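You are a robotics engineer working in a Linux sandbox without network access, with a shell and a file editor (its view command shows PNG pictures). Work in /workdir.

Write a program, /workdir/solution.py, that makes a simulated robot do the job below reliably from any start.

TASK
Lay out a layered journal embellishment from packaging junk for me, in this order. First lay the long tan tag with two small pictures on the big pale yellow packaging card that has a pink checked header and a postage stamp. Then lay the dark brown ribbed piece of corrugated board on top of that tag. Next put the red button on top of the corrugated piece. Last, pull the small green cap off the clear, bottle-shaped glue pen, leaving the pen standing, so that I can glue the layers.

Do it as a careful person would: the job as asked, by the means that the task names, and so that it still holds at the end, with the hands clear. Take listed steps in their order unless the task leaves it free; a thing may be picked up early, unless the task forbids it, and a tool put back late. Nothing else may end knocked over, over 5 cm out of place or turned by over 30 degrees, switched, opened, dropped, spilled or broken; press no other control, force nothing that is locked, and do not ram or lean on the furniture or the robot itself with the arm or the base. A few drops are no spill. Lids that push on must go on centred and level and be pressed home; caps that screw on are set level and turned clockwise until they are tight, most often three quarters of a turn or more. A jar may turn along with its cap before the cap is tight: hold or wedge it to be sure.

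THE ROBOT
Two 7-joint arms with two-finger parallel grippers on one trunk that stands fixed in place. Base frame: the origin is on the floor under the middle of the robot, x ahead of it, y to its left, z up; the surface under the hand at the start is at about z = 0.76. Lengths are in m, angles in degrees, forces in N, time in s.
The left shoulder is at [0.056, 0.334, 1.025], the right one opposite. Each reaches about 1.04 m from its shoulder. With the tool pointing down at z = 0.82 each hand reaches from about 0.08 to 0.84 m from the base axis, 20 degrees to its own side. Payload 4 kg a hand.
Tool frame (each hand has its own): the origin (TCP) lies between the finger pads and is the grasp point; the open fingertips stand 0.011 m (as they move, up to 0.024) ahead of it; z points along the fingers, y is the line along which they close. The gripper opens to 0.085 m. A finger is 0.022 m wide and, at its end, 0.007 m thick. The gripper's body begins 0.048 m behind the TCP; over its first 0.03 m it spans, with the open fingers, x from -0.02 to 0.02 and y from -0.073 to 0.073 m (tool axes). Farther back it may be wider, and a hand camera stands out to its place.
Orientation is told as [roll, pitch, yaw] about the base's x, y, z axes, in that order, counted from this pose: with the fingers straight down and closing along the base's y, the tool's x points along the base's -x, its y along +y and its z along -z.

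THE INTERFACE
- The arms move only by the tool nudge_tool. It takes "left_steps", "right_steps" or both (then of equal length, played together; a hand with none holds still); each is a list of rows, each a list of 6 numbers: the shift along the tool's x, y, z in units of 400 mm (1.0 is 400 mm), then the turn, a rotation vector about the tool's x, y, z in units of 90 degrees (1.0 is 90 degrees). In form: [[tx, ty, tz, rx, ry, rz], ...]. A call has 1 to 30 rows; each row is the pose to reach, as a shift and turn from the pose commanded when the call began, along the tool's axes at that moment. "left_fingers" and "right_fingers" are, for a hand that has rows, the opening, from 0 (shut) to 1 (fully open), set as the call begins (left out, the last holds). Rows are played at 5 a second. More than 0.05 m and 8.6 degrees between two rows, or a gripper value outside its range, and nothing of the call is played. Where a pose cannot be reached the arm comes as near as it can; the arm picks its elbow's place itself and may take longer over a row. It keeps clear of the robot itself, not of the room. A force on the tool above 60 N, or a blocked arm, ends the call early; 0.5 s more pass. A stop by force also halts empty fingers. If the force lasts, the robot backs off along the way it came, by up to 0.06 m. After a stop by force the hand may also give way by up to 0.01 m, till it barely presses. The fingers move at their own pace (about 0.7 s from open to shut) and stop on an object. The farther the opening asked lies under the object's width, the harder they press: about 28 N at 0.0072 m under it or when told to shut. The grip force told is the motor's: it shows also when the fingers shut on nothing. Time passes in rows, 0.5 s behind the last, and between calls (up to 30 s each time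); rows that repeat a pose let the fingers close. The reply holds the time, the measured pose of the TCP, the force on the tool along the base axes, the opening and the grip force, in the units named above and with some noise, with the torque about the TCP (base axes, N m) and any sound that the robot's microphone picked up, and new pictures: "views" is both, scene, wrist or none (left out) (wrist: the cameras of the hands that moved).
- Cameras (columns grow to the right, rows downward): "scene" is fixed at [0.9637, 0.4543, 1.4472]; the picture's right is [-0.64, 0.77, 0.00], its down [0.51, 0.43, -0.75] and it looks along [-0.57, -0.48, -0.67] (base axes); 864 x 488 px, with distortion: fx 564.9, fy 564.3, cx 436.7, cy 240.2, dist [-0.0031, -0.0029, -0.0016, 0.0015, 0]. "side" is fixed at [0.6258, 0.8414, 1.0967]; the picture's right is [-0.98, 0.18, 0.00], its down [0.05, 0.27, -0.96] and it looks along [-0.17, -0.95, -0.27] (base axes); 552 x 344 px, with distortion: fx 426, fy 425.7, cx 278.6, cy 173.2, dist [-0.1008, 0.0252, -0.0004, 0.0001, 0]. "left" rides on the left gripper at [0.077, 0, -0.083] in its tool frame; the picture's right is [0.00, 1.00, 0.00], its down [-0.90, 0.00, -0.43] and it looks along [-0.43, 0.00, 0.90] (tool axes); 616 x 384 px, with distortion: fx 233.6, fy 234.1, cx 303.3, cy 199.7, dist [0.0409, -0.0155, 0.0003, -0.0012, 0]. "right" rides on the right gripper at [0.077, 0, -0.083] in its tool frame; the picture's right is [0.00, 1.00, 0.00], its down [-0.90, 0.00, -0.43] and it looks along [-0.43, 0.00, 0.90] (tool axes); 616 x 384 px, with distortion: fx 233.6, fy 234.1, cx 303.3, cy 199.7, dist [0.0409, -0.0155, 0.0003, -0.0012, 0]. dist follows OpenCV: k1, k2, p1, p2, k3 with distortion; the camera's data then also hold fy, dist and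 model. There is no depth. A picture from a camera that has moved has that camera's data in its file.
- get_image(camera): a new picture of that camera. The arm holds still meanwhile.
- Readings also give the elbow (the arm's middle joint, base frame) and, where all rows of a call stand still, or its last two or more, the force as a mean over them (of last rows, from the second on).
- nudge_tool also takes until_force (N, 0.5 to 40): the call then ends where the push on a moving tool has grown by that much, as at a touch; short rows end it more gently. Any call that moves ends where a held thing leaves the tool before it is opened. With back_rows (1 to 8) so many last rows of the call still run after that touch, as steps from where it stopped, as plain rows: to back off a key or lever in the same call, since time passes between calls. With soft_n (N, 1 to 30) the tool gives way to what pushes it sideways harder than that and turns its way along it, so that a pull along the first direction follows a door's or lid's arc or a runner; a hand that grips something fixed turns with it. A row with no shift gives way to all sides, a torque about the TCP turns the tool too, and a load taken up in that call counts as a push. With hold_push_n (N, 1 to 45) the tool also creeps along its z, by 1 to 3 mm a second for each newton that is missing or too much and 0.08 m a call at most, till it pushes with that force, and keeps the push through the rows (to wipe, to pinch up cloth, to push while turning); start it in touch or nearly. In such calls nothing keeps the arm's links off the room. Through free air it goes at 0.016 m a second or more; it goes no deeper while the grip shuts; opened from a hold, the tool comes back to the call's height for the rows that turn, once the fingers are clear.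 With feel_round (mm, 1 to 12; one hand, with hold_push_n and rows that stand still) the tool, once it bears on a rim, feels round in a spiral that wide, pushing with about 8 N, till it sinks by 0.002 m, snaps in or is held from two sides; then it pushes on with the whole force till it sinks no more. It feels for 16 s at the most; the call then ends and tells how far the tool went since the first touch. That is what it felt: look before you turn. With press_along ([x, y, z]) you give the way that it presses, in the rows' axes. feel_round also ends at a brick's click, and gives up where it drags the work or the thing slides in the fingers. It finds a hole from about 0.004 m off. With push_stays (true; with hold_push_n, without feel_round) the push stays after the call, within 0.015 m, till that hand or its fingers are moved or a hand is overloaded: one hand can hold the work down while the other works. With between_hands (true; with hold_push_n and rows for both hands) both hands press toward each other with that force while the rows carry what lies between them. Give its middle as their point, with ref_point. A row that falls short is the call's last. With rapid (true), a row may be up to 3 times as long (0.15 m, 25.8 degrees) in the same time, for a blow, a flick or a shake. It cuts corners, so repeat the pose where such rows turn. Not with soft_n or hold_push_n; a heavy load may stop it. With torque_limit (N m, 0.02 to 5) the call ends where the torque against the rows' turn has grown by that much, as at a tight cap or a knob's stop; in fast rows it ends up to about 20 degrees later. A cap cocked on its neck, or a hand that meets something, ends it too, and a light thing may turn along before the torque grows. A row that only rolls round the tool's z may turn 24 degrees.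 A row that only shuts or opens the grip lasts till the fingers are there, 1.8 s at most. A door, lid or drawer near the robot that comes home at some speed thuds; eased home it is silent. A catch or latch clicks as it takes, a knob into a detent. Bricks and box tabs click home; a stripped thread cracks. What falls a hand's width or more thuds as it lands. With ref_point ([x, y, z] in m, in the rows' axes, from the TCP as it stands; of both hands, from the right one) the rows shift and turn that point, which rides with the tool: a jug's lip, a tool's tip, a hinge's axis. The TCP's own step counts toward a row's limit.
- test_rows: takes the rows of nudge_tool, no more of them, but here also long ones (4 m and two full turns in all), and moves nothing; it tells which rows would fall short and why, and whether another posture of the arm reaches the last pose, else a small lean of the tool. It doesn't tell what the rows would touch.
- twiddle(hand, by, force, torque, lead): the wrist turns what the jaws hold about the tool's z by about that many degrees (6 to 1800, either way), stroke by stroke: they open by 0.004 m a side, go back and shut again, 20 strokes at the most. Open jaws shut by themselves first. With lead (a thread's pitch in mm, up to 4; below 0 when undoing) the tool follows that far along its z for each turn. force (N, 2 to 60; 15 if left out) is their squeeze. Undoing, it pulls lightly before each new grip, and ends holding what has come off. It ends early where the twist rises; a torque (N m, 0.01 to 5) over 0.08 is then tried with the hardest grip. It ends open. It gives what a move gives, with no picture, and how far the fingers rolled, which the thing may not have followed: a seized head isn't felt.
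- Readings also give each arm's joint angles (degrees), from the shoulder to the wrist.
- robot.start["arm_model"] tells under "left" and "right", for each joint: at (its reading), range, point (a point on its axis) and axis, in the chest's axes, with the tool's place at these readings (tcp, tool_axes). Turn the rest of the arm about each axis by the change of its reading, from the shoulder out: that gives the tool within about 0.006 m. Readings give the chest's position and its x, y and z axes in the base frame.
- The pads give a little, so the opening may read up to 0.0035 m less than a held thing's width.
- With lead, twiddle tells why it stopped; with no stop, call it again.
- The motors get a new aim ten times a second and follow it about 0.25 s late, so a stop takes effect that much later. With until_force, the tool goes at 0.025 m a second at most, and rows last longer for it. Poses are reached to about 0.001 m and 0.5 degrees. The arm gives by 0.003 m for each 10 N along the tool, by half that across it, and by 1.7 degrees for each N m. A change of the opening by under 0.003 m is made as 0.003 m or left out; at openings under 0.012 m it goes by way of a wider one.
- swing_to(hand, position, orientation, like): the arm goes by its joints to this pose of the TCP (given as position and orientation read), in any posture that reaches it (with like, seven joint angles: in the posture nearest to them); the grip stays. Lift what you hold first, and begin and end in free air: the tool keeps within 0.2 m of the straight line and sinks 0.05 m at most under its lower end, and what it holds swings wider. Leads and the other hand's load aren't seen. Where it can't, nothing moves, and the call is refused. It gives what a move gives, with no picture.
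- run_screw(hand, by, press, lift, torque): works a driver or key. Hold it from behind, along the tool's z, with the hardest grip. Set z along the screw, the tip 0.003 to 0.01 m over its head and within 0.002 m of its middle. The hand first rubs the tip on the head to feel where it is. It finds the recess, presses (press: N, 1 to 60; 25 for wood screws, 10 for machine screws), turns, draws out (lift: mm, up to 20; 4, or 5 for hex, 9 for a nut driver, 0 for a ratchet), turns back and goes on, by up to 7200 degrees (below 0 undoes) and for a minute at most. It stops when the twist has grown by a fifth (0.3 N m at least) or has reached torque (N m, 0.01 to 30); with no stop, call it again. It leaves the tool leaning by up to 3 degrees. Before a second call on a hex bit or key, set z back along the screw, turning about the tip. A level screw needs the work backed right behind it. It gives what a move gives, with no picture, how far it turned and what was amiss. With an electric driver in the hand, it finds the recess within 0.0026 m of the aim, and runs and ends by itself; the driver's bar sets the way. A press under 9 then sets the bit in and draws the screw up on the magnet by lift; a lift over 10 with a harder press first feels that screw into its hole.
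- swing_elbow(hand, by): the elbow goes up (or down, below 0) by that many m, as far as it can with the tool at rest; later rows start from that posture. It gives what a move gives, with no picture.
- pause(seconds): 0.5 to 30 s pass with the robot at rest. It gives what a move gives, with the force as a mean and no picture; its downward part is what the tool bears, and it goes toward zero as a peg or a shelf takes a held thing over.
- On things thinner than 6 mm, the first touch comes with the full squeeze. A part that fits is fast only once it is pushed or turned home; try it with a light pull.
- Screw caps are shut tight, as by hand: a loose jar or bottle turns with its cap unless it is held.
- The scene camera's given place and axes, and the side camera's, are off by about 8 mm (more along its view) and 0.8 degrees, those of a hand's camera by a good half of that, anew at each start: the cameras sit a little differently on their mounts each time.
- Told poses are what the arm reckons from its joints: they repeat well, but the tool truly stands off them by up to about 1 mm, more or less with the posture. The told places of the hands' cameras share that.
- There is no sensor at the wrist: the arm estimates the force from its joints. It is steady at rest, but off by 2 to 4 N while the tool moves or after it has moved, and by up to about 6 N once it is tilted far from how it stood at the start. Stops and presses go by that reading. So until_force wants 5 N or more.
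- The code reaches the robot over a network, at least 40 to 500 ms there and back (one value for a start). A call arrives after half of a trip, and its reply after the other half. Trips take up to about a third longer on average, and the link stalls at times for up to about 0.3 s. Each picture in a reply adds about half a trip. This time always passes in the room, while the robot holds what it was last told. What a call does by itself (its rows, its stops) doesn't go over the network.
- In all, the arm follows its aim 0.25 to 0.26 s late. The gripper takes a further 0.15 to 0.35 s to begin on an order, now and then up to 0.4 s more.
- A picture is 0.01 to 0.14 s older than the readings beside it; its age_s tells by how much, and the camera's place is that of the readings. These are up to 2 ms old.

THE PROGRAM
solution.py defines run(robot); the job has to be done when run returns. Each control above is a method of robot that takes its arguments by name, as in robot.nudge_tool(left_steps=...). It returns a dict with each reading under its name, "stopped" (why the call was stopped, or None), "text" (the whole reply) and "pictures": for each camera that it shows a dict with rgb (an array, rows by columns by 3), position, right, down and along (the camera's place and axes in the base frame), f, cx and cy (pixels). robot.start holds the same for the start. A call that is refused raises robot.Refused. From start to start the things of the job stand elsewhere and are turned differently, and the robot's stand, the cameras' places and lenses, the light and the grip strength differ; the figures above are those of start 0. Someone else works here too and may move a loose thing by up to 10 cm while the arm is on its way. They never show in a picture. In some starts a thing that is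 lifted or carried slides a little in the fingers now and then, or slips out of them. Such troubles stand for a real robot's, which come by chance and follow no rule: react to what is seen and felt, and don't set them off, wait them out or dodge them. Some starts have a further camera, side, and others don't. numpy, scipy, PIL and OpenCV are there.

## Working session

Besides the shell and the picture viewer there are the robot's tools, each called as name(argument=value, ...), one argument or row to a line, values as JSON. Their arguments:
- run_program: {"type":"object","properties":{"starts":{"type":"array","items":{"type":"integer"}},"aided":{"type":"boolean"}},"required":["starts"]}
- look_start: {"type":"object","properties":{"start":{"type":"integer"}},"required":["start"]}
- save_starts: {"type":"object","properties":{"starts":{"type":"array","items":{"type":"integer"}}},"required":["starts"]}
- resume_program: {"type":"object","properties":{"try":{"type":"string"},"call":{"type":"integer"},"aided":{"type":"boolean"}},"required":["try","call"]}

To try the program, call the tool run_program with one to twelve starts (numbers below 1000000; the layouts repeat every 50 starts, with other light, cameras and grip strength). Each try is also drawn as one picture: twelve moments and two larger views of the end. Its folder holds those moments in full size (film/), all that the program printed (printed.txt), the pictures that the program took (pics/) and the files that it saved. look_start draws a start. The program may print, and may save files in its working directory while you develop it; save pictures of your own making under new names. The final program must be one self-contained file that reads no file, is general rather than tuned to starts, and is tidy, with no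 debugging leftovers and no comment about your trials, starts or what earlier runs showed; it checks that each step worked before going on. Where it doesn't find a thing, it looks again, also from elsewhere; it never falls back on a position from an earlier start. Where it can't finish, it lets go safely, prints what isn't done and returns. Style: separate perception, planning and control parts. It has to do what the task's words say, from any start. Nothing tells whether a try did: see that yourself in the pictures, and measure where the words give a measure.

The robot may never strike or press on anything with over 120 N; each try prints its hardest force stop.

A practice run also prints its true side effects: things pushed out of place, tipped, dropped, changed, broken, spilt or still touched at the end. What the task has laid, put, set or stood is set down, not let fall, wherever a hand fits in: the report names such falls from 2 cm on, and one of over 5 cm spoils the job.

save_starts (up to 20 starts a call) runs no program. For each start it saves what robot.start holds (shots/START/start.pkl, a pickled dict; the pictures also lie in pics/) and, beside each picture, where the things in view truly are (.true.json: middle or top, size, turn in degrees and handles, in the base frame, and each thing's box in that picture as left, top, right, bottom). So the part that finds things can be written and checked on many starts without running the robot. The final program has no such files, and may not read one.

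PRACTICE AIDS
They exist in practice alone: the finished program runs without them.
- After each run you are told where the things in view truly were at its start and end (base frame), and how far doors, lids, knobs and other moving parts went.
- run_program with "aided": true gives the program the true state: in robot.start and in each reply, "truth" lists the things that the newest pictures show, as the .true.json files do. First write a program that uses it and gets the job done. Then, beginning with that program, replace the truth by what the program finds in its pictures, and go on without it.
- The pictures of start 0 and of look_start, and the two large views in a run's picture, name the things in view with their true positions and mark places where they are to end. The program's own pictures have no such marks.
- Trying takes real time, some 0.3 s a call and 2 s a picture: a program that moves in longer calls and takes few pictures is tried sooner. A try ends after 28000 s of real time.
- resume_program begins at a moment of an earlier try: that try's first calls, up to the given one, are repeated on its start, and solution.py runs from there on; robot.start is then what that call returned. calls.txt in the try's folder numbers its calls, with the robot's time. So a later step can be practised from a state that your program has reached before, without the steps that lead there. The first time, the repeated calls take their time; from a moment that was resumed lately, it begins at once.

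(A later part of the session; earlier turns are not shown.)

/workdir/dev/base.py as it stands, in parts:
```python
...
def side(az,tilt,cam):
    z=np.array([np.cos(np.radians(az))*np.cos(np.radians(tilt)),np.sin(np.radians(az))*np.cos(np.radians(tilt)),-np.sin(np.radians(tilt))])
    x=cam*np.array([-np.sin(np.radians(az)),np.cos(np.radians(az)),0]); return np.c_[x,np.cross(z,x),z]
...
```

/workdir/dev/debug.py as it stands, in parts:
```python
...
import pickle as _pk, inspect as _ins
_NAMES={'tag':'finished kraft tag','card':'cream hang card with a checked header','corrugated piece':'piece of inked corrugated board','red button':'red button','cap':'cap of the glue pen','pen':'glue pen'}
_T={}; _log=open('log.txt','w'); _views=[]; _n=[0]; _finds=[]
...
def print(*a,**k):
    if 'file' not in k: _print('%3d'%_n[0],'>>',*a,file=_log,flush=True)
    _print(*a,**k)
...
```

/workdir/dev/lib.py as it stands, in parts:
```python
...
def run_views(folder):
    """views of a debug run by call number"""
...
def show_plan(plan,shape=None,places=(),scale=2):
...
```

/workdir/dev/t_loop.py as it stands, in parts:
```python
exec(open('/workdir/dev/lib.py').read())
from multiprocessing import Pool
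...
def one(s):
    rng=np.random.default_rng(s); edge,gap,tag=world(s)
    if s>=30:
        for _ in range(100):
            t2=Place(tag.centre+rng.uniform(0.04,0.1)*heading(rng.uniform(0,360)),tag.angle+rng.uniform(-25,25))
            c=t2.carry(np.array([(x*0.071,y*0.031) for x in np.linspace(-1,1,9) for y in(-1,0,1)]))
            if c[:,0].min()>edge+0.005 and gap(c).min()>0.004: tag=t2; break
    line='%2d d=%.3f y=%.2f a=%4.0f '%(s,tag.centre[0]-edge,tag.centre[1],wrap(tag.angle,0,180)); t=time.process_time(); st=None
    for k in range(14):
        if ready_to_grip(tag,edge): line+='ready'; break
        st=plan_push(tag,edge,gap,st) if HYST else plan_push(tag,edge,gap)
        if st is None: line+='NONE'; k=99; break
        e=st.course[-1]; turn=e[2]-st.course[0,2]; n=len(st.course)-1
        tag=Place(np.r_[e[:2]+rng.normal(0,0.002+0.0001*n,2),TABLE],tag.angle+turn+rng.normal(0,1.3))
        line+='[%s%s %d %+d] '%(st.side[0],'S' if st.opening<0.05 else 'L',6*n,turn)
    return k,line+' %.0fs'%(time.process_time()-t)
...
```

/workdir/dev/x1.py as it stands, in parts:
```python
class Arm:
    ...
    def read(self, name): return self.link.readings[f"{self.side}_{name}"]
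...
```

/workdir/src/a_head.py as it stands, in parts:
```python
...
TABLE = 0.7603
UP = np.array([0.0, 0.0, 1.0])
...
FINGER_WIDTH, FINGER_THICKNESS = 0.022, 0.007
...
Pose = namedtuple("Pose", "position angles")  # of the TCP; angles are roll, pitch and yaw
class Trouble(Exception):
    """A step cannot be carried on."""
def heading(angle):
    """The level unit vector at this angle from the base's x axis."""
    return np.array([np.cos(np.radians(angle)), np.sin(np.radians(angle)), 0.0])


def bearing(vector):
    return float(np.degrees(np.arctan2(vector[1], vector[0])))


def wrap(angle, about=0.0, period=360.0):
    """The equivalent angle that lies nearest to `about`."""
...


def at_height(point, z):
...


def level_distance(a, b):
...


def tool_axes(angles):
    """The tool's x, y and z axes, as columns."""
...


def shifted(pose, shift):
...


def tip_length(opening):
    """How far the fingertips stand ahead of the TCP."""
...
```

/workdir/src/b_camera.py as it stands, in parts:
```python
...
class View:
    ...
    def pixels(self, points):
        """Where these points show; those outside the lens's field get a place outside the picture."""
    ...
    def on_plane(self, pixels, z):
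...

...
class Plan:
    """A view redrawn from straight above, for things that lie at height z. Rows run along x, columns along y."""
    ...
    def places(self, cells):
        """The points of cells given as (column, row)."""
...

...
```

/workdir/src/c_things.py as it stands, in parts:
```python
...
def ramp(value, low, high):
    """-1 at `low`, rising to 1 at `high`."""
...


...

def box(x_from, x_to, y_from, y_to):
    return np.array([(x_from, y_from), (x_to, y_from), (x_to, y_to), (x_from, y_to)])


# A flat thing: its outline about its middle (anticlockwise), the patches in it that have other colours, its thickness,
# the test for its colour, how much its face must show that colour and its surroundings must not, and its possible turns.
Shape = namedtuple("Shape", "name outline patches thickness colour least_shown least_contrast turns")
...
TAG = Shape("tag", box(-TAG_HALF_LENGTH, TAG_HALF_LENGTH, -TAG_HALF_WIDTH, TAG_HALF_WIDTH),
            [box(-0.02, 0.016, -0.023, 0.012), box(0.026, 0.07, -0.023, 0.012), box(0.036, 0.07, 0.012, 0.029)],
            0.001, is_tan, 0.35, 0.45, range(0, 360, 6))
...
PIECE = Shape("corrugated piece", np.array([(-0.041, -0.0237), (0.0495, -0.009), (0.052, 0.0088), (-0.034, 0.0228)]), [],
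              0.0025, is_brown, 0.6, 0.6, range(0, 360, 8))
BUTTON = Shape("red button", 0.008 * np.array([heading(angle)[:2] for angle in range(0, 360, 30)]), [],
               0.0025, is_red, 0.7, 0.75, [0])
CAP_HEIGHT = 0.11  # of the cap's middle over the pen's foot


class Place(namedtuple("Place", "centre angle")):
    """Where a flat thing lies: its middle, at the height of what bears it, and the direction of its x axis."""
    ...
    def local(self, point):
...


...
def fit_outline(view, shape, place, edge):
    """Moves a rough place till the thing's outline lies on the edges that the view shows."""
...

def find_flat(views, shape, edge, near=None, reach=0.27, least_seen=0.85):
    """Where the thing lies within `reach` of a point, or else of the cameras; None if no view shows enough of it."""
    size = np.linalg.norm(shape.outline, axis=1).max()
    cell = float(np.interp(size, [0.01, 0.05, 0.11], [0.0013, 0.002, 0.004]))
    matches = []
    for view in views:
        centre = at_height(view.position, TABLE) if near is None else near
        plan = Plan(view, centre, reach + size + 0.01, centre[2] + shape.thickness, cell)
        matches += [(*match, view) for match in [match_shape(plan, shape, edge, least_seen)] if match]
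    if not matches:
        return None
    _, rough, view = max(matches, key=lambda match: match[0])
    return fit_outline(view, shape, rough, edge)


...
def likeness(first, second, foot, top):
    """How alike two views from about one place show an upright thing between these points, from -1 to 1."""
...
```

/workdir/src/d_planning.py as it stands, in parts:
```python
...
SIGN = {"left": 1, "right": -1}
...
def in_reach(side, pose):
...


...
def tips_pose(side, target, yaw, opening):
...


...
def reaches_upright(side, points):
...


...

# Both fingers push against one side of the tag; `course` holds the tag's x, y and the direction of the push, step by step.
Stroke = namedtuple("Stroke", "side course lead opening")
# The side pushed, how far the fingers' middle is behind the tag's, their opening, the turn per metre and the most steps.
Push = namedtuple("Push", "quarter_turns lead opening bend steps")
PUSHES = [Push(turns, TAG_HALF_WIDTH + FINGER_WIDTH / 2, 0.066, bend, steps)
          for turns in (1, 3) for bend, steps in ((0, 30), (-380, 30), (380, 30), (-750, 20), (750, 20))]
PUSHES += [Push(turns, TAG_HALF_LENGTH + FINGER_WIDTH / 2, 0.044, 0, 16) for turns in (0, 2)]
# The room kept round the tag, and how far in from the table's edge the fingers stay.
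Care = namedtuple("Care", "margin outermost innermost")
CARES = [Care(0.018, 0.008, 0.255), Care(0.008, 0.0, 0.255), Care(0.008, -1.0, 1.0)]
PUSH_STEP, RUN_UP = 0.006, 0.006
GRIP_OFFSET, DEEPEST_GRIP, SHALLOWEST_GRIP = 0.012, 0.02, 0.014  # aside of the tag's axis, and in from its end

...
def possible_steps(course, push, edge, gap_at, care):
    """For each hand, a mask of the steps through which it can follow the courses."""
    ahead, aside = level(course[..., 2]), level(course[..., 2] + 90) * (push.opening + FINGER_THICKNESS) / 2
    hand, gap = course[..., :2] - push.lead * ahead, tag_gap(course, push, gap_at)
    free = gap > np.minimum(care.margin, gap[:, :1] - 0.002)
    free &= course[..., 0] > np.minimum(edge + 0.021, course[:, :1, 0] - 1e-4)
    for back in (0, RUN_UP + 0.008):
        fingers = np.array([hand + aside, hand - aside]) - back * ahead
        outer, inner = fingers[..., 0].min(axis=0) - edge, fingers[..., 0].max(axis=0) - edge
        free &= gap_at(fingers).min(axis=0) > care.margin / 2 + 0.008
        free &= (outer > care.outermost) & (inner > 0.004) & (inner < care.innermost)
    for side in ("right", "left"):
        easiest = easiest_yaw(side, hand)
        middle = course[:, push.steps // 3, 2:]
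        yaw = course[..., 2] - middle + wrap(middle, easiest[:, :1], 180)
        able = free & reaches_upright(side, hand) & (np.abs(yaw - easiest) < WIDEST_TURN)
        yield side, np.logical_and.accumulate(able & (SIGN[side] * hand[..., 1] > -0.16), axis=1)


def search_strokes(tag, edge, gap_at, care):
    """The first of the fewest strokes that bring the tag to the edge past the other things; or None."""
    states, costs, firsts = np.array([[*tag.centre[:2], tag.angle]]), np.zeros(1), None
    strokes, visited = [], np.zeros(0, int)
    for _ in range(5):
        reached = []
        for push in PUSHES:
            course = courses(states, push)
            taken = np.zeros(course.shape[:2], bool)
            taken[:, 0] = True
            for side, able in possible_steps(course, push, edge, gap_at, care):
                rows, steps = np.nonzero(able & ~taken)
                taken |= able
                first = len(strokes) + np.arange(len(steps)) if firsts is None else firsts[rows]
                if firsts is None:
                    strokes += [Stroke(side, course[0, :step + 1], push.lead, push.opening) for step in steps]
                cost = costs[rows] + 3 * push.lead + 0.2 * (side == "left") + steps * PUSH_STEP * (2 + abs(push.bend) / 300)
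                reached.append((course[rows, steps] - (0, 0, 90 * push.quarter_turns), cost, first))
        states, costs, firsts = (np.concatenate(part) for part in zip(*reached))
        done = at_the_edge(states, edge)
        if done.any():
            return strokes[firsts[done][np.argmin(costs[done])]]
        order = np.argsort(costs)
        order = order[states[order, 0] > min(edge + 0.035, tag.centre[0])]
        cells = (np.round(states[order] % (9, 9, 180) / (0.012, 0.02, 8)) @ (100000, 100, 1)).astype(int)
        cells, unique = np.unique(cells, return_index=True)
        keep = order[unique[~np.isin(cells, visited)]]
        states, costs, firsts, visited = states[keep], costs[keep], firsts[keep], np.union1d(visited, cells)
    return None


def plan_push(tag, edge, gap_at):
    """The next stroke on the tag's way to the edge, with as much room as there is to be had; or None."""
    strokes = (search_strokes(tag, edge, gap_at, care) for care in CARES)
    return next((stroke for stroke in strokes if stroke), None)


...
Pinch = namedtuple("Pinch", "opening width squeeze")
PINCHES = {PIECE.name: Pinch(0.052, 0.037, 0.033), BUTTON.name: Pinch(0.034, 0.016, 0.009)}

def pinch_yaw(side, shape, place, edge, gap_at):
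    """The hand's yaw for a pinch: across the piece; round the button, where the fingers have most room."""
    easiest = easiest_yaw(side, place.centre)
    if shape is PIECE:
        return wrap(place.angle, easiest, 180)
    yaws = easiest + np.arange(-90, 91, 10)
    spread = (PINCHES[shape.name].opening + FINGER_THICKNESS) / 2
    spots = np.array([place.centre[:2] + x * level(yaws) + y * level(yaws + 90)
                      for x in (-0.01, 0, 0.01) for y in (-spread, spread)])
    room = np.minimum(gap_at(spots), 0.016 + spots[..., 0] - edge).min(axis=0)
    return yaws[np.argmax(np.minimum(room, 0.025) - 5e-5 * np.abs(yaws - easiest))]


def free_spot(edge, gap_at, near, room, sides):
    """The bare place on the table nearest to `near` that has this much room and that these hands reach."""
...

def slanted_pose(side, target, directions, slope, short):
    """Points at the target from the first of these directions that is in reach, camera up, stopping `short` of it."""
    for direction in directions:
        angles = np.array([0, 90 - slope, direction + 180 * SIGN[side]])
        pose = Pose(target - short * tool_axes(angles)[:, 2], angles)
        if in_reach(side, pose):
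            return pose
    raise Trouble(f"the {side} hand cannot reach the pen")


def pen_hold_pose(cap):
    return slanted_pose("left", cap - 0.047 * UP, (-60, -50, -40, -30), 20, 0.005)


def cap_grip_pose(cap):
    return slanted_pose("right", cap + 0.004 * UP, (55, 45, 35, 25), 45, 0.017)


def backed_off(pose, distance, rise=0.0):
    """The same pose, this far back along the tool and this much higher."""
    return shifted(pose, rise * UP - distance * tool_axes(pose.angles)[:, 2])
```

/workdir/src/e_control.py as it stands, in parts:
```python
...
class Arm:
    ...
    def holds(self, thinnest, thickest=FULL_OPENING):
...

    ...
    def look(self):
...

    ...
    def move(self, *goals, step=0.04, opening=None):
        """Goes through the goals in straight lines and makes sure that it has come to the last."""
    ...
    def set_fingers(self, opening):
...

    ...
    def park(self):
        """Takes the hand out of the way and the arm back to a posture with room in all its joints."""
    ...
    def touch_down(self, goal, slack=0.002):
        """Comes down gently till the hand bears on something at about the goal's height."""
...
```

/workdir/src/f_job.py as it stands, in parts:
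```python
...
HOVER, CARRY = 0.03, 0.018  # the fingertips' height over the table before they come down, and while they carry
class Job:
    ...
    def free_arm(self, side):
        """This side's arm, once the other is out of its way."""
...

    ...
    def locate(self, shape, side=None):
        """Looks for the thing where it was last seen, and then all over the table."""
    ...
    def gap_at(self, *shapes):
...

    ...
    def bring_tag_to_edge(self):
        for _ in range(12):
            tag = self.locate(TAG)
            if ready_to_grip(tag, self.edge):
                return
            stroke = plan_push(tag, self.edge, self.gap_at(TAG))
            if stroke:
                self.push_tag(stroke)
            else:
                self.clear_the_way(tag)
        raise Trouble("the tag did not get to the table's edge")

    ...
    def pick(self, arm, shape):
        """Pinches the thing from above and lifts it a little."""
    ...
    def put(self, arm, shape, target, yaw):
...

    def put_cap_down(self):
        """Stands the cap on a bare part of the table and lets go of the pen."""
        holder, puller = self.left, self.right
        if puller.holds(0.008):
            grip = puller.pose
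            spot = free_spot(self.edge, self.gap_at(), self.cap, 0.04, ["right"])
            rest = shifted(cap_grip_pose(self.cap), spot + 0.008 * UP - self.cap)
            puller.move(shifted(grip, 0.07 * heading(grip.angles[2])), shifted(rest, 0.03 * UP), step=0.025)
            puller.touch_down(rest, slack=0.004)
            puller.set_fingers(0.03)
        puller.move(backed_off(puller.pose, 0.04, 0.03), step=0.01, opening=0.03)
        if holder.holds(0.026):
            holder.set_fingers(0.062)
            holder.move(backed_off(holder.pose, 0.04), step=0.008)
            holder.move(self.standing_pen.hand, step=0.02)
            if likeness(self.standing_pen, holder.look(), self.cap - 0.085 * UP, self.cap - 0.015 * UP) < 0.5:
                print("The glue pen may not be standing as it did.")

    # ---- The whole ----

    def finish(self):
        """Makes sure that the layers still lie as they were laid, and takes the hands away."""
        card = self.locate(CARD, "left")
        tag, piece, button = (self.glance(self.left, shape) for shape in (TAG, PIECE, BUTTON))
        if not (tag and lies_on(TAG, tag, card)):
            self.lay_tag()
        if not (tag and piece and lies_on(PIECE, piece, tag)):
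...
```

```bash
cd /workdir && python3 - <<'E'
import re
p='src/d_planning.py'; s=open(p).read()
s=s.replace('''# Both fingers push against one side of the tag; `course` holds the tag's x, y and the direction of the push, step by step.
Stroke = namedtuple("Stroke", "side course lead opening")
''','''# `course` holds the tag's x, y and the direction of the push, step by step; `to_follow` counts the strokes after this.
Stroke = namedtuple("Stroke", "side course lead opening to_follow")
''')
s=s.replace('''# The room kept round the tag, and how far in from the table's edge the fingers stay.
Care = namedtuple("Care", "margin outermost innermost")
CARES = [Care(0.018, 0.008, 0.255), Care(0.008, 0.0, 0.255), Care(0.008, -1.0, 1.0)]
PUSH_STEP, RUN_UP = 0.006, 0.006
''','''# Where there is no room beside the tag the fingers press on its face, which it follows only in part.
DRAGS = [Push(turns, 0.0, 0.066, 0, 7) for turns in (1, 3)] + [Push(turns, -0.025, 0.026, 0, 7) for turns in (0, 2)]
# The room kept round the tag, how far in from the table's edge the fingers stay, and the pushes to choose from.
Care = namedtuple("Care", "margin outermost pushes")
CARES = [Care(0.018, 0.008, PUSHES), Care(0.008, 0.0, PUSHES), Care(0.008, 0.004, PUSHES + DRAGS)]
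PUSH_STEP, RUN_UP = 0.006, 0.006
FREE_STRIP = 0.255  # along the table's edge; farther in there are white scraps that hardly show on the table
''')
s=s.replace('''        free &= (outer > care.outermost) & (inner > 0.004) & (inner < care.innermost)
''','''        free &= (outer > care.outermost) & (inner > 0.004) & ((inner < FREE_STRIP) | (push in DRAGS))
''')
s=s.replace('''def search_strokes(tag, edge, gap_at, care):''','''def search_strokes(tag, edge, gap_at, care, most):''')
s=s.replace('''    for _ in range(5):
        reached = []
        for push in PUSHES:''','''    for count in range(most):
        reached = []
        for push in care.pushes:''')
s=s.replace("push.lead, push.opening) for step in steps]","push.lead, push.opening, 0) for step in steps]")
s=s.replace("return strokes[firsts[done][np.argmin(costs[done])]]","return strokes[firsts[done][np.argmin(costs[done])]]._replace(to_follow=count)")
s=s.replace('''def plan_push(tag, edge, gap_at):
    """The next stroke on the tag's way to the edge, with as much room as there is to be had; or None."""
    strokes = (search_strokes(tag, edge, gap_at, care) for care in CARES)
''','''def plan_push(tag, edge, gap_at, last):
    """The next stroke on the tag's way to the edge, or None; a plan once begun may use up some of its room."""
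    choices = [(care, last.to_follow) for care in CARES[:2] if last] + [(care, 5) for care in CARES]
    strokes = (search_strokes(tag, edge, gap_at, care, most) for care, most in choices)
''')
s=s.replace("3 * push.lead + 0.2","3 * abs(push.lead - 0.042) + 0.2")
open(p,'w').write(s)
p='src/f_job.py'; s=open(p).read()
s=s.replace('''        for _ in range(12):
            tag = self.locate(TAG)''','''        stroke = None
        for _ in range(14):
            tag = self.locate(TAG)''')
s=s.replace("plan_push(tag, self.edge, self.gap_at(TAG))","plan_push(tag, self.edge, self.gap_at(TAG), stroke)")
open(p,'w').write(s)
p='dev/t_loop.py'; s=open(p).read()
s=s.replace("n=len(st.course)-1\n","n=len(st.course)-1\n        if st.lead<=0: e=st.course[0]+(e-st.course[0])*(n+1)/n*rng.uniform(0.4,0.95)\n").replace("'S' if st.opening<0.05 else 'L'","'D' if st.lead<=0 else 'S' if st.opening<0.05 else 'L'").replace("if k>=5","if k>=6 or 'D' in l")
open(p,'w').write(s)
E
time OMP_NUM_THREADS=1 OPENBLAS_NUM_THREADS=1 python3 dev/t_loop.py 240
```

```text
[  0  10 115  56  29  14   6   3   3   2   0   2]
 8 d=0.211 y=-0.16 a=  73 [rD 36 +0] [rL 144 +54] [rL 12 +4] ready 1s
17 d=0.036 y=-0.35 a= -76 [rD 42 +0] [rS 72 +0] [rL 36 +27] ready 1s
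18 d=0.064 y=-0.12 a=  28 [rL 18 -6] [rL 30 -11] [rL 66 -25] [rL 12 -9] [rL 24 -18] [rD 30 +0] [rS 12 +0] [rL 12 -9] [rL 6 -2] [rL 6 -4] [rL 24 +0] ready 8s
23 d=0.220 y=-0.04 a=  78 [rD 42 +0] [rS 84 +0] [rL 144 +54] ready 1s
28 d=0.211 y=-0.13 a= -47 [rD 42 +0] [rL 180 +0] [rL 36 +0] ready 1s
38 d=0.211 y=-0.10 a=  84 [rS 78 +0] [rS 42 +0] [rS 66 +0] [rS 18 +0] [rS 42 +0] [rL 120 +45] [rL 6 +0] [rL 6 +0] [rS 84 +0] ready 4s
40 d=0.089 y=-0.25 a= -13 [rS 42 +0] [rL 6 -2] [rL 18 +13] [rL 108 +0] [rL 12 -4] [rL 12 -4] [rL 48 -36] ready 2s
41 d=0.197 y=-0.24 a= -64 [rD 30 +0] [rL 156 +0] [rD 6 +0] [rL 24 +18] ready 2s
46 d=0.212 y=-0.09 a=  73 [rD 30 +0] [rL 42 -31] [rL 114 -85] [rL 6 -4] [rL 156 +0] ready 9s
48 d=0.106 y=-0.09 a=   8 [rL 12 -9] [rL 30 +0] [rS 78 +0] [rL 162 +0] [rL 60 -45] [rL 114 +0] [rL 6 -4] [rS 66 +0] ready 25s
53 d=0.212 y=-0.08 a=  70 [rD 30 +0] [rL 6 +0] [rS 48 +0] [rL 150 +57] ready 2s
58 d=0.241 y=-0.18 a= -65 [rD 24 +0] [rD 24 +0] [rD 30 +0] [rL 162 +0] [rD 6 +0] [rL 24 +18] ready 4s
62 d=0.108 y=-0.21 a=   3 [rS 60 +0] [rL 78 +0] [rL 12 -9] [rL 6 +4] [rL 144 +0] [rD 18 +0] [rL 36 -13] [rL 54 -40] [rS 84 +0] ready 10s
68 d=0.251 y=-0.22 a=  82 [rD 36 +0] [rD 30 +0] [rS 6 +0] [rL 108 +0] [rL 60 +45] ready 4s
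76 d=0.217 y=-0.14 a= -87 [rD 36 +0] [rL 60 +45] [rL 150 +0] ready 3s
78 d=0.113 y=-0.15 a=   9 [rS 48 +0] [rL 18 +13] [rL 66 -25] [rL 66 -49] [rL 102 +0] [rS 72 +0] ready 23s
79 d=0.219 y=-0.25 a= -85 [rD 30 +0] [rS 78 +0] [rS 84 +0] [rS 60 +0] [rL 96 +36] [rL 12 +9] [rL 18 -6] [rL 102 +0] ready 4s
87 d=0.200 y=-0.47 a=  -2 [rL 42 +0] [rL 12 +9] [rL 138 +52] [rL 12 -9] [rL 6 +0] [rL 156 -59] [rL 96 -36] ready 7s
91 d=0.216 y=-0.23 a= -10 [rD 36 +0] [rL 48 -36] [rL 132 +0] [rS 78 +0] ready 5s
96 d=0.084 y=-0.04 a=  62 [rL 54 +40] [rL 120 +45] [rD 6 +0] [rL 6 +0] [rL 24 -18] ready 4s
103 d=0.080 y=-0.18 a= -60 [rL 48 +0] [rD 6 +0] [rL 12 +9] ready 1s
105 d=0.205 y=-0.12 a=  32 [rD 42 +0] [rL 84 +63] [rS 18 +0] [rL 96 +36] ready 1s
106 d=0.225 y=-0.11 a=  65 [rD 42 +0] [rD 36 +0] [rS 66 +0] [rL 18 +13] [rL 72 +54] [rL 120 +0] ready 17s
107 d=0.101 y=-0.35 a=  88 [rL 30 +22] [rS 72 +0] [rD 6 +0] [rS 6 +0] [rL 30 +22] ready 4s
113 d=0.256 y=-0.12 a= -87 [rD 30 +0] [rD 42 +0] [rL 132 +0] [rL 42 +31] ready 2s
135 d=0.113 y=-0.05 a=  72 [rL 72 -54] [rD 12 +0] [rL 174 -66] ready 1s
138 d=0.127 y=-0.20 a=  33 [rL 72 +54] [rS 12 +0] [rL 24 +18] [rS 18 +0] [rS 6 +0] [rL 42 +15] [rL 6 +0] [rD 6 +0] [rL 6 +0] [rL 6 +0] [rL 12 +9] ready 5s
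151 d=0.220 y=-0.20 a= -34 [rL 6 +2] [rD 30 +0] [rL 18 +13] [rL 162 -61] [rL 78 +29] ready 3s
154 d=0.122 y=-0.21 a=  33 [rL 12 -9] [rL 6 -4] [rL 150 +0] [rL 60 +22] [rL 108 +81] [rL 24 +9] ready 3s
158 d=0.229 y=-0.26 a=  78 [rD 36 +0] [rS 48 +0] [rL 138 +52] [rS 60 +0] ready 2s
167 d=0.050 y=-0.40 a= -82 [rD 30 +0] [rL 42 +31] [rS 78 +0] [rS 60 +0] ready 7s
178 d=0.197 y=-0.05 a= -42 [rD 30 +0] [rL 18 -6] [rL 144 +0] [rL 18 +0] ready 1s
183 d=0.242 y=-0.35 a=  72 [rD 36 +0] [rD 30 +0] [rD 42 +0] [rL 30 +0] [rL 78 +58] [rS 72 +0] ready 6s
188 d=0.202 y=-0.21 a= -90 [rD 24 +0] [rL 66 +0] [rL 84 +31] [rL 24 +9] ready 2s
191 d=0.213 y=-0.24 a= -66 [rD 36 +0] [rS 24 +0] [rL 156 +0] [rD 12 +0] [rL 24 +18] ready 2s
194 d=0.209 y=-0.31 a=  57 [rD 36 +0] [rD 24 +0] [rL 138 +52] [rL 24 +18] ready 2s
196 d=0.202 y=-0.07 a=  60 [rD 24 +0] [rL 24 +18] [rS 78 +0] [rS 24 +0] [rL 72 +54] [rL 12 -9] [rL 90 +0] [rL 12 +0] ready 8s
203 d=0.198 y=0.01 a= -84 [rS 24 +0] [rL 18 -13] [rD 18 +0] [rS 96 +0] [rL 126 +47] [rL 60 +0] ready 11s
214 d=0.169 y=-0.15 a=  11 [rL 48 +18] [rS 96 +0] [rL 6 +2] [rD 36 +0] [rL 48 +36] [rL 30 +11] [rL 66 +49] ready 3s
229 d=0.214 y=-0.33 a=  50 [rD 36 +0] [rD 24 +0] [rL 120 +45] [rL 48 +36] ready 3s
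237 d=0.224 y=-0.47 a=  -7 [rD 42 +0] [rL 168 +63] [rL 96 +72] [rS 36 +0] ready 4s
real	3m53.539s
user	7m29.409s
sys	0m4.269s
```

```bash
cd /workdir && cat > dev/t_cap.py <<'E'
exec(open('/workdir/dev/lib.py').read())
ims=[]
for f in ('runs/022_start5','runs/023_start7'):
    V=run_views(f)
    for n,v in V.items():
        t=v.T.get('cap of the glue pen')
        if not t or n<125: continue
        c=np.array(t['centre']); d=np.linalg.norm(c-v.position); px=v.pixels(c)
        if not(20<px[0]<596 and 20<px[1]<364) or d>0.32: continue
        r=0.025/d*234
        M=np.array([[80/r,0,80-80/r*px[0]],[0,80/r,80-80/r*px[1]]])
        im=cv2.warpAffine(v.rgb[...,::-1].copy(),M,(160,160),flags=cv2.INTER_CUBIC)
        cv2.putText(im,'%d %s %.2f'%(n,v.side[0],d),(2,12),0,0.4,(0,0,255)); ims.append(im)
        print(f[-6:],n,t['centre'],t['size'] if 'size' in t else '',t['yaw'],t['tilt'])
while len(ims)%8: ims.append(ims[0]*0)
cv2.imwrite('/tmp/a.png',np.vstack([np.hstack(ims[i:i+8]) for i in range(0,len(ims),8)]))
E
python3 dev/t_cap.py | tail -12
```

```text
start7 132 [0.836, 0.029, 0.871] [0.014, 0.014, 0.019] -116.0 1
start7 136 [0.836, 0.029, 0.871] [0.014, 0.014, 0.019] -116.0 1
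start7 137 [0.836, 0.029, 0.871] [0.014, 0.014, 0.019] -116.0 1
start7 140 [0.836, 0.029, 0.871] [0.014, 0.014, 0.019] -116.0 1
start7 141 [0.836, 0.029, 0.871] [0.014, 0.014, 0.019] -116.0 1
start7 143 [0.835, 0.029, 0.871] [0.014, 0.014, 0.019] -116.0 1
start7 144 [0.835, 0.029, 0.871] [0.014, 0.014, 0.019] -116.0 1
start7 148 [0.836, 0.032, 0.898] [0.014, 0.014, 0.019] -113.0 2
start7 162 [0.643, 0.023, 0.769] [0.014, 0.014, 0.019] -112.0 0
start7 163 [0.643, 0.023, 0.769] [0.014, 0.014, 0.019] -112.0 0
start7 164 [0.643, 0.023, 0.769] [0.014, 0.014, 0.019] -112.0 0
start7 165 [0.643, 0.023, 0.769] [0.014, 0.014, 0.019] -112.0 0
```

View /tmp/a.png

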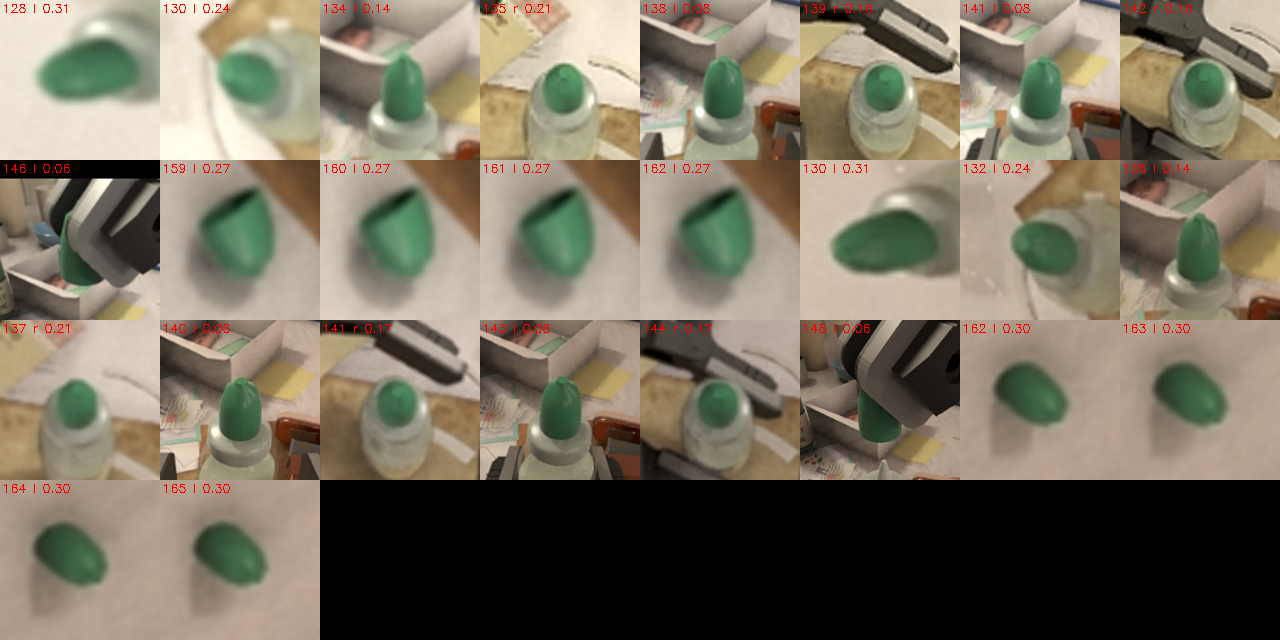

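```bash
cd /workdir && cat > dev/x2.py <<'E'
exec(open('/workdir/dev/lib.py').read())
V=run_views('runs/022_start5')
ims=[]
for n in (130,159):
    v=V[n]; c=np.array(v.T['glue pen']['centre']); print(c,v.position)
    im=show_plan(Plan(v,c+(-0.05,0,0),0.2,cell=0.0007),scale=1).copy()
    for k in range(-4,5):
        p=int(286+k*0.05/0.0007); cv2.line(im,(p,0),(p,8),(0,0,255)); cv2.line(im,(0,p),(8,p),(0,0,255))
    cv2.circle(im,(286,286-71),24,(0,0,255))
    ims.append(im)
cv2.imwrite('/tmp/a.png',np.hstack(ims))
E
python3 dev/x2.py
```

```text
[ 0.786 -0.018  0.818] [ 0.6925 -0.0219  1.0951]
[ 0.785 -0.019  0.818] [0.7521 0.0867 1.0044]
```

View /tmp/a.png

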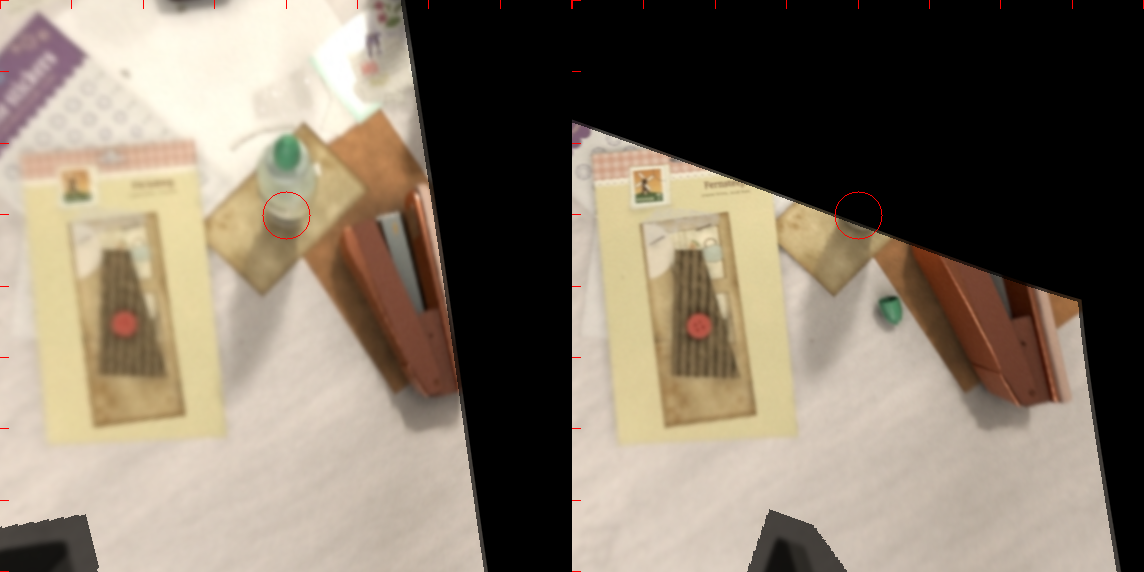

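```bash
cd /workdir && python3 - <<'E'
def sub(p,pairs):
    s=open(p).read()
    for a,b in pairs:
        assert s.count(a)==1,(p,a,s.count(a))
        s=s.replace(a,b)
    open(p,'w').write(s)
sub('src/c_things.py',[
('''def box(x_from''','''def is_green(red, yellow, dark):
    return np.minimum(ramp(red, -0.2, -0.4), ramp(yellow, -0.04, 0.04))


def box(x_from'''),
('''# A flat thing: its outline''','''def disc(radius):
    return radius * np.array([heading(angle)[:2] for angle in range(0, 360, 30)])


# A flat thing: its outline'''),
('''BUTTON = Shape("red button", 0.008 * np.array([heading(angle)[:2] for angle in range(0, 360, 30)]), [],
               0.0025, is_red, 0.7, 0.75, [0])
CAP_HEIGHT = 0.11  # of the cap's middle over the pen's foot
''','''BUTTON = Shape("red button", disc(0.008), [], 0.0025, is_red, 0.7, 0.75, [0])
CAP = Shape("cap", disc(0.0055), [], 0.0065, is_green, 0.7, 0.5, [0])  # once it is on the table, standing or lying
CAP_HALF_LENGTH, CAP_HEIGHT = 0.0095, 0.11  # the height is that of its middle while it is on the pen
CAP_PROFILE = [(-1, 0.0068), (-0.2, 0.0064), (0.3, 0.0053), (0.75, 0.0035), (1, 0.0015)]  # radii from base to tip
'''),
('''def find_flat(views''','''def middle_and_area(polygon):
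    moments = cv2.moments(polygon)
    return np.array([moments["m10"], moments["m01"]], np.float32) / moments["m00"], moments["m00"]


def fit_cap(view, rough):
    """The place that gives the cap its silhouette: the angle leads from base to tip, and is None if it stands."""
    plan = Plan(view, rough.centre, 0.018, rough.centre[2] + CAP.thickness, 0.0004)
    outline = cv2.convexHull(np.float32(plan.points[is_green(*plan.colour) > 0, :2] * 1000))[:, 0]
    middle, area = middle_and_area(outline)
    fits = []
    for angle in (None, *range(0, 360, 5)):
        axes = np.eye(3) if angle is None else np.array([heading(angle + 90), UP, heading(angle)])
        centre = rough.centre + (CAP_HALF_LENGTH if angle is None else CAP.thickness) * UP
        solid = centre + np.array([(*spot, along * CAP_HALF_LENGTH) for along, radius in CAP_PROFILE
                                   for spot in disc(radius)]) @ axes
        model = cv2.convexHull(np.float32(view.on_plane(view.pixels(solid), plan.z)[:, :2] * 1000))[:, 0]
        model_middle, model_area = middle_and_area(model)
        overlap, _ = cv2.intersectConvexConvex(outline - middle, np.float32((model - model_middle) * np.sqrt(area / model_area)))
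        fits.append((overlap, Place(rough.centre + at_height(middle - model_middle, 0) / 1000, angle)))
    return max(fits, key=lambda fit: fit[0])[1]


def find_flat(views'''),
('''    return fit_outline(view, shape, rough, edge)''','''    return fit_cap(view, rough) if shape is CAP else fit_outline(view, shape, rough, edge)'''),
])
sub('src/d_planning.py',[
('''PINCHES = {PIECE.name: Pinch(0.052, 0.037, 0.033), BUTTON.name: Pinch(0.034, 0.016, 0.009)}''',
'''PINCHES = {PIECE.name: Pinch(0.052, 0.037, 0.033), BUTTON.name: Pinch(0.034, 0.016, 0.009),
           CAP.name: Pinch(0.032, 0.013, 0.005)}'''),
('''across the piece; round the button''','''across a long thing; round the button'''),
('''    if shape is PIECE:
        return wrap''','''    if shape is not BUTTON:
        return wrap'''),
('''def slanted_pose(side, target, directions, slope, short):
    """Points at the target from the first of these directions that is in reach, camera up, stopping `short` of it."""
    for direction in directions:
        angles = np.array([0, 90 - slope, direction + 180 * SIGN[side]])
        pose = Pose(target - short * tool_axes(angles)[:, 2], angles)
        if in_reach(side, pose):
            return pose
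    raise Trouble(f"the {side} hand cannot reach the pen")
''','''def slanted_pose(side, target, directions, slope, tool_point):
    """Puts a point of the tool frame on the target, camera up, pointing in the first direction that is in reach."""
    for direction in directions:
        angles = np.array([0, 90 - slope, direction + 180 * SIGN[side]])
        pose = Pose(target - tool_axes(angles) @ tool_point, angles)
        if in_reach(side, pose):
            return pose
    raise Trouble(f"the {side} hand cannot reach {np.round(target, 2)}")
'''),
("20, 0.005)","20, 0.005 * UP)"),("45, 0.017)","45, 0.017 * UP)"),
('''    return shifted(pose, rise * UP - distance * tool_axes(pose.angles)[:, 2])
''','''    return shifted(pose, rise * UP - distance * tool_axes(pose.angles)[:, 2])


# ---- A fallen cap is brought into the open, turned to lie along the right hand, and tilted up onto its base. ----

HEEL = np.array([-FINGER_WIDTH / 2, 0, tip_length(PINCHES[CAP.name].opening)])  # the fingertips' corner away from the camera
RIGHTING_DIRECTION, RIGHTING_SLOPES = 88, (104, 22)


def in_the_open(cap, pen):
    return pen[0] - cap.centre[0] > 0.15


def fetching_pose(cap, pen):
    """A slanted pinch of the cap that has the pen ahead of the fingertips or well aside of the hand."""
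    side = "left" if pen[1] < cap.centre[1] + 0.02 else "right"
    offsets = {turn: Place(cap.centre, turn).local(pen) for turn in -SIGN[side] * np.arange(0, 80, 10)}
    directions = [turn for turn, (ahead, aside) in offsets.items() if ahead > 0.027 or abs(aside) > 0.1]
    if not directions:
        raise Trouble("the cap lies too near the glue pen")
    return slanted_pose(side, cap.centre - 0.003 * heading(directions[0]), directions, 45, HEEL), side


def ready_to_right(cap, spot):
    return level_distance(cap.centre, spot) < 0.04 and abs(wrap(cap.angle - RIGHTING_DIRECTION)) < 28


def righting_pose(cap, slope):
    """The hand round the lying cap with its heel just past the base, the fingers' lowest corner on the table."""
    heel = cap.centre - (CAP_HALF_LENGTH + 0.001) * heading(cap.angle)
    heel = heel + FINGER_WIDTH * max(0.0, -np.cos(np.radians(slope))) * UP
    return slanted_pose("right", heel, [cap.angle], slope, HEEL)
'''),
])
s=open('src/f_job.py').read()
a=s.index('    def put_cap_down(self):'); b=s.index('    # ---- The whole ----')
s=s[:a]+'''    def release_pen(self):
        holder, before, self.standing_pen = self.left, self.standing_pen, None
        holder.set_fingers(0.062)
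        holder.move(backed_off(holder.pose, 0.04), step=0.008)
        holder.move(before.hand, step=0.02)
        if likeness(before, holder.look(), self.cap - 0.085 * UP, self.cap - 0.015 * UP) < 0.5:
            print("The glue pen may not be standing as it did.")

    # ---- The cap ----

    def lower_cap(self):
        """Stands the cap that was pulled off on the nearest bare part of the table."""
        arm = self.right
        spot = free_spot(self.edge, self.gap_at(), self.cap, 0.04, ["right"])
        rest = shifted(cap_grip_pose(self.cap), spot + 0.008 * UP - self.cap)
        self.places[CAP.name] = Place(at_height(spot + self.cap, 2 * TABLE) / 2, None)
        if not arm.holds(0.008):
            raise Trouble("the cap slipped out")
        arm.move(shifted(arm.pose, 0.06 * heading(bearing(spot - self.cap))), shifted(rest, 0.03 * UP), step=0.025)
        self.places[CAP.name] = Place(spot, None)
        arm.touch_down(rest, slack=0.004)
        arm.set_fingers(0.03)
        arm.move(backed_off(arm.pose, 0.04, 0.03), step=0.01)

    def fetch_cap(self, cap, spot):
        arm = self.free_arm(fetching_pose(cap, self.cap)[1])
        self.pick(arm, CAP, lambda place: fetching_pose(place, self.cap)[0])
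        held = self.places[CAP.name].centre
        self.put(arm, CAP, spot, shifted(arm.pose, spot - held - CARRY * UP))

    def turn_cap(self, cap, spot):
        arm = self.free_arm("right" if reaches_upright("right", cap.centre) else "left")
        self.pick(arm, CAP)
        yaw = arm.pose.angles[2] + RIGHTING_DIRECTION - self.places[CAP.name].angle
        self.put(arm, CAP, spot, tips_pose(arm.side, spot, yaw, arm.opening))

    def right_cap(self):
        arm = self.free_arm("right")
        self.pick(arm, CAP, lambda place: righting_pose(place, RIGHTING_SLOPES[0]))
        poses = [righting_pose(self.places[CAP.name], slope) for slope in np.linspace(*RIGHTING_SLOPES, 6)]
        arm.move(*(shifted(pose, CARRY * UP) for pose in poses[1:]))
        arm.touch_down(poses[-1])
        arm.set_fingers(0.03)
        arm.move(backed_off(arm.pose, 0.04), backed_off(arm.pose, 0.04, 0.08), step=0.01)
        arm.park()

    def put_cap_down(self):
        """Leaves the cap standing on the table, also if it has fallen on the way."""
        if self.standing_pen:
            self.lower_cap()
            self.release_pen()
        for _ in range(6):
            self.locate(CAP, "left")
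            cap = self.locate(CAP, "left")
            if cap.angle is None:
                return
            spot = free_spot(self.edge, self.gap_at(CAP), np.array([self.edge + 0.17, 0.0]), 0.06, SIGN)
            if ready_to_right(cap, spot):
                self.right_cap()
            elif in_the_open(cap, self.cap):
                self.turn_cap(cap, spot)
            else:
                self.fetch_cap(cap, spot)
        raise Trouble("the cap does not stand")

'''+s[b:]
open('src/f_job.py','w').write(s)
E
sed -n '/def pick/,/def stack/p' src/f_job.py | head -5
```

```text
    def pick(self, arm, shape):
        """Pinches the thing from above and lifts it a little."""
        pinch, gap_at = PINCHES[shape.name], self.gap_at(shape)

        def pose_for(place):
```

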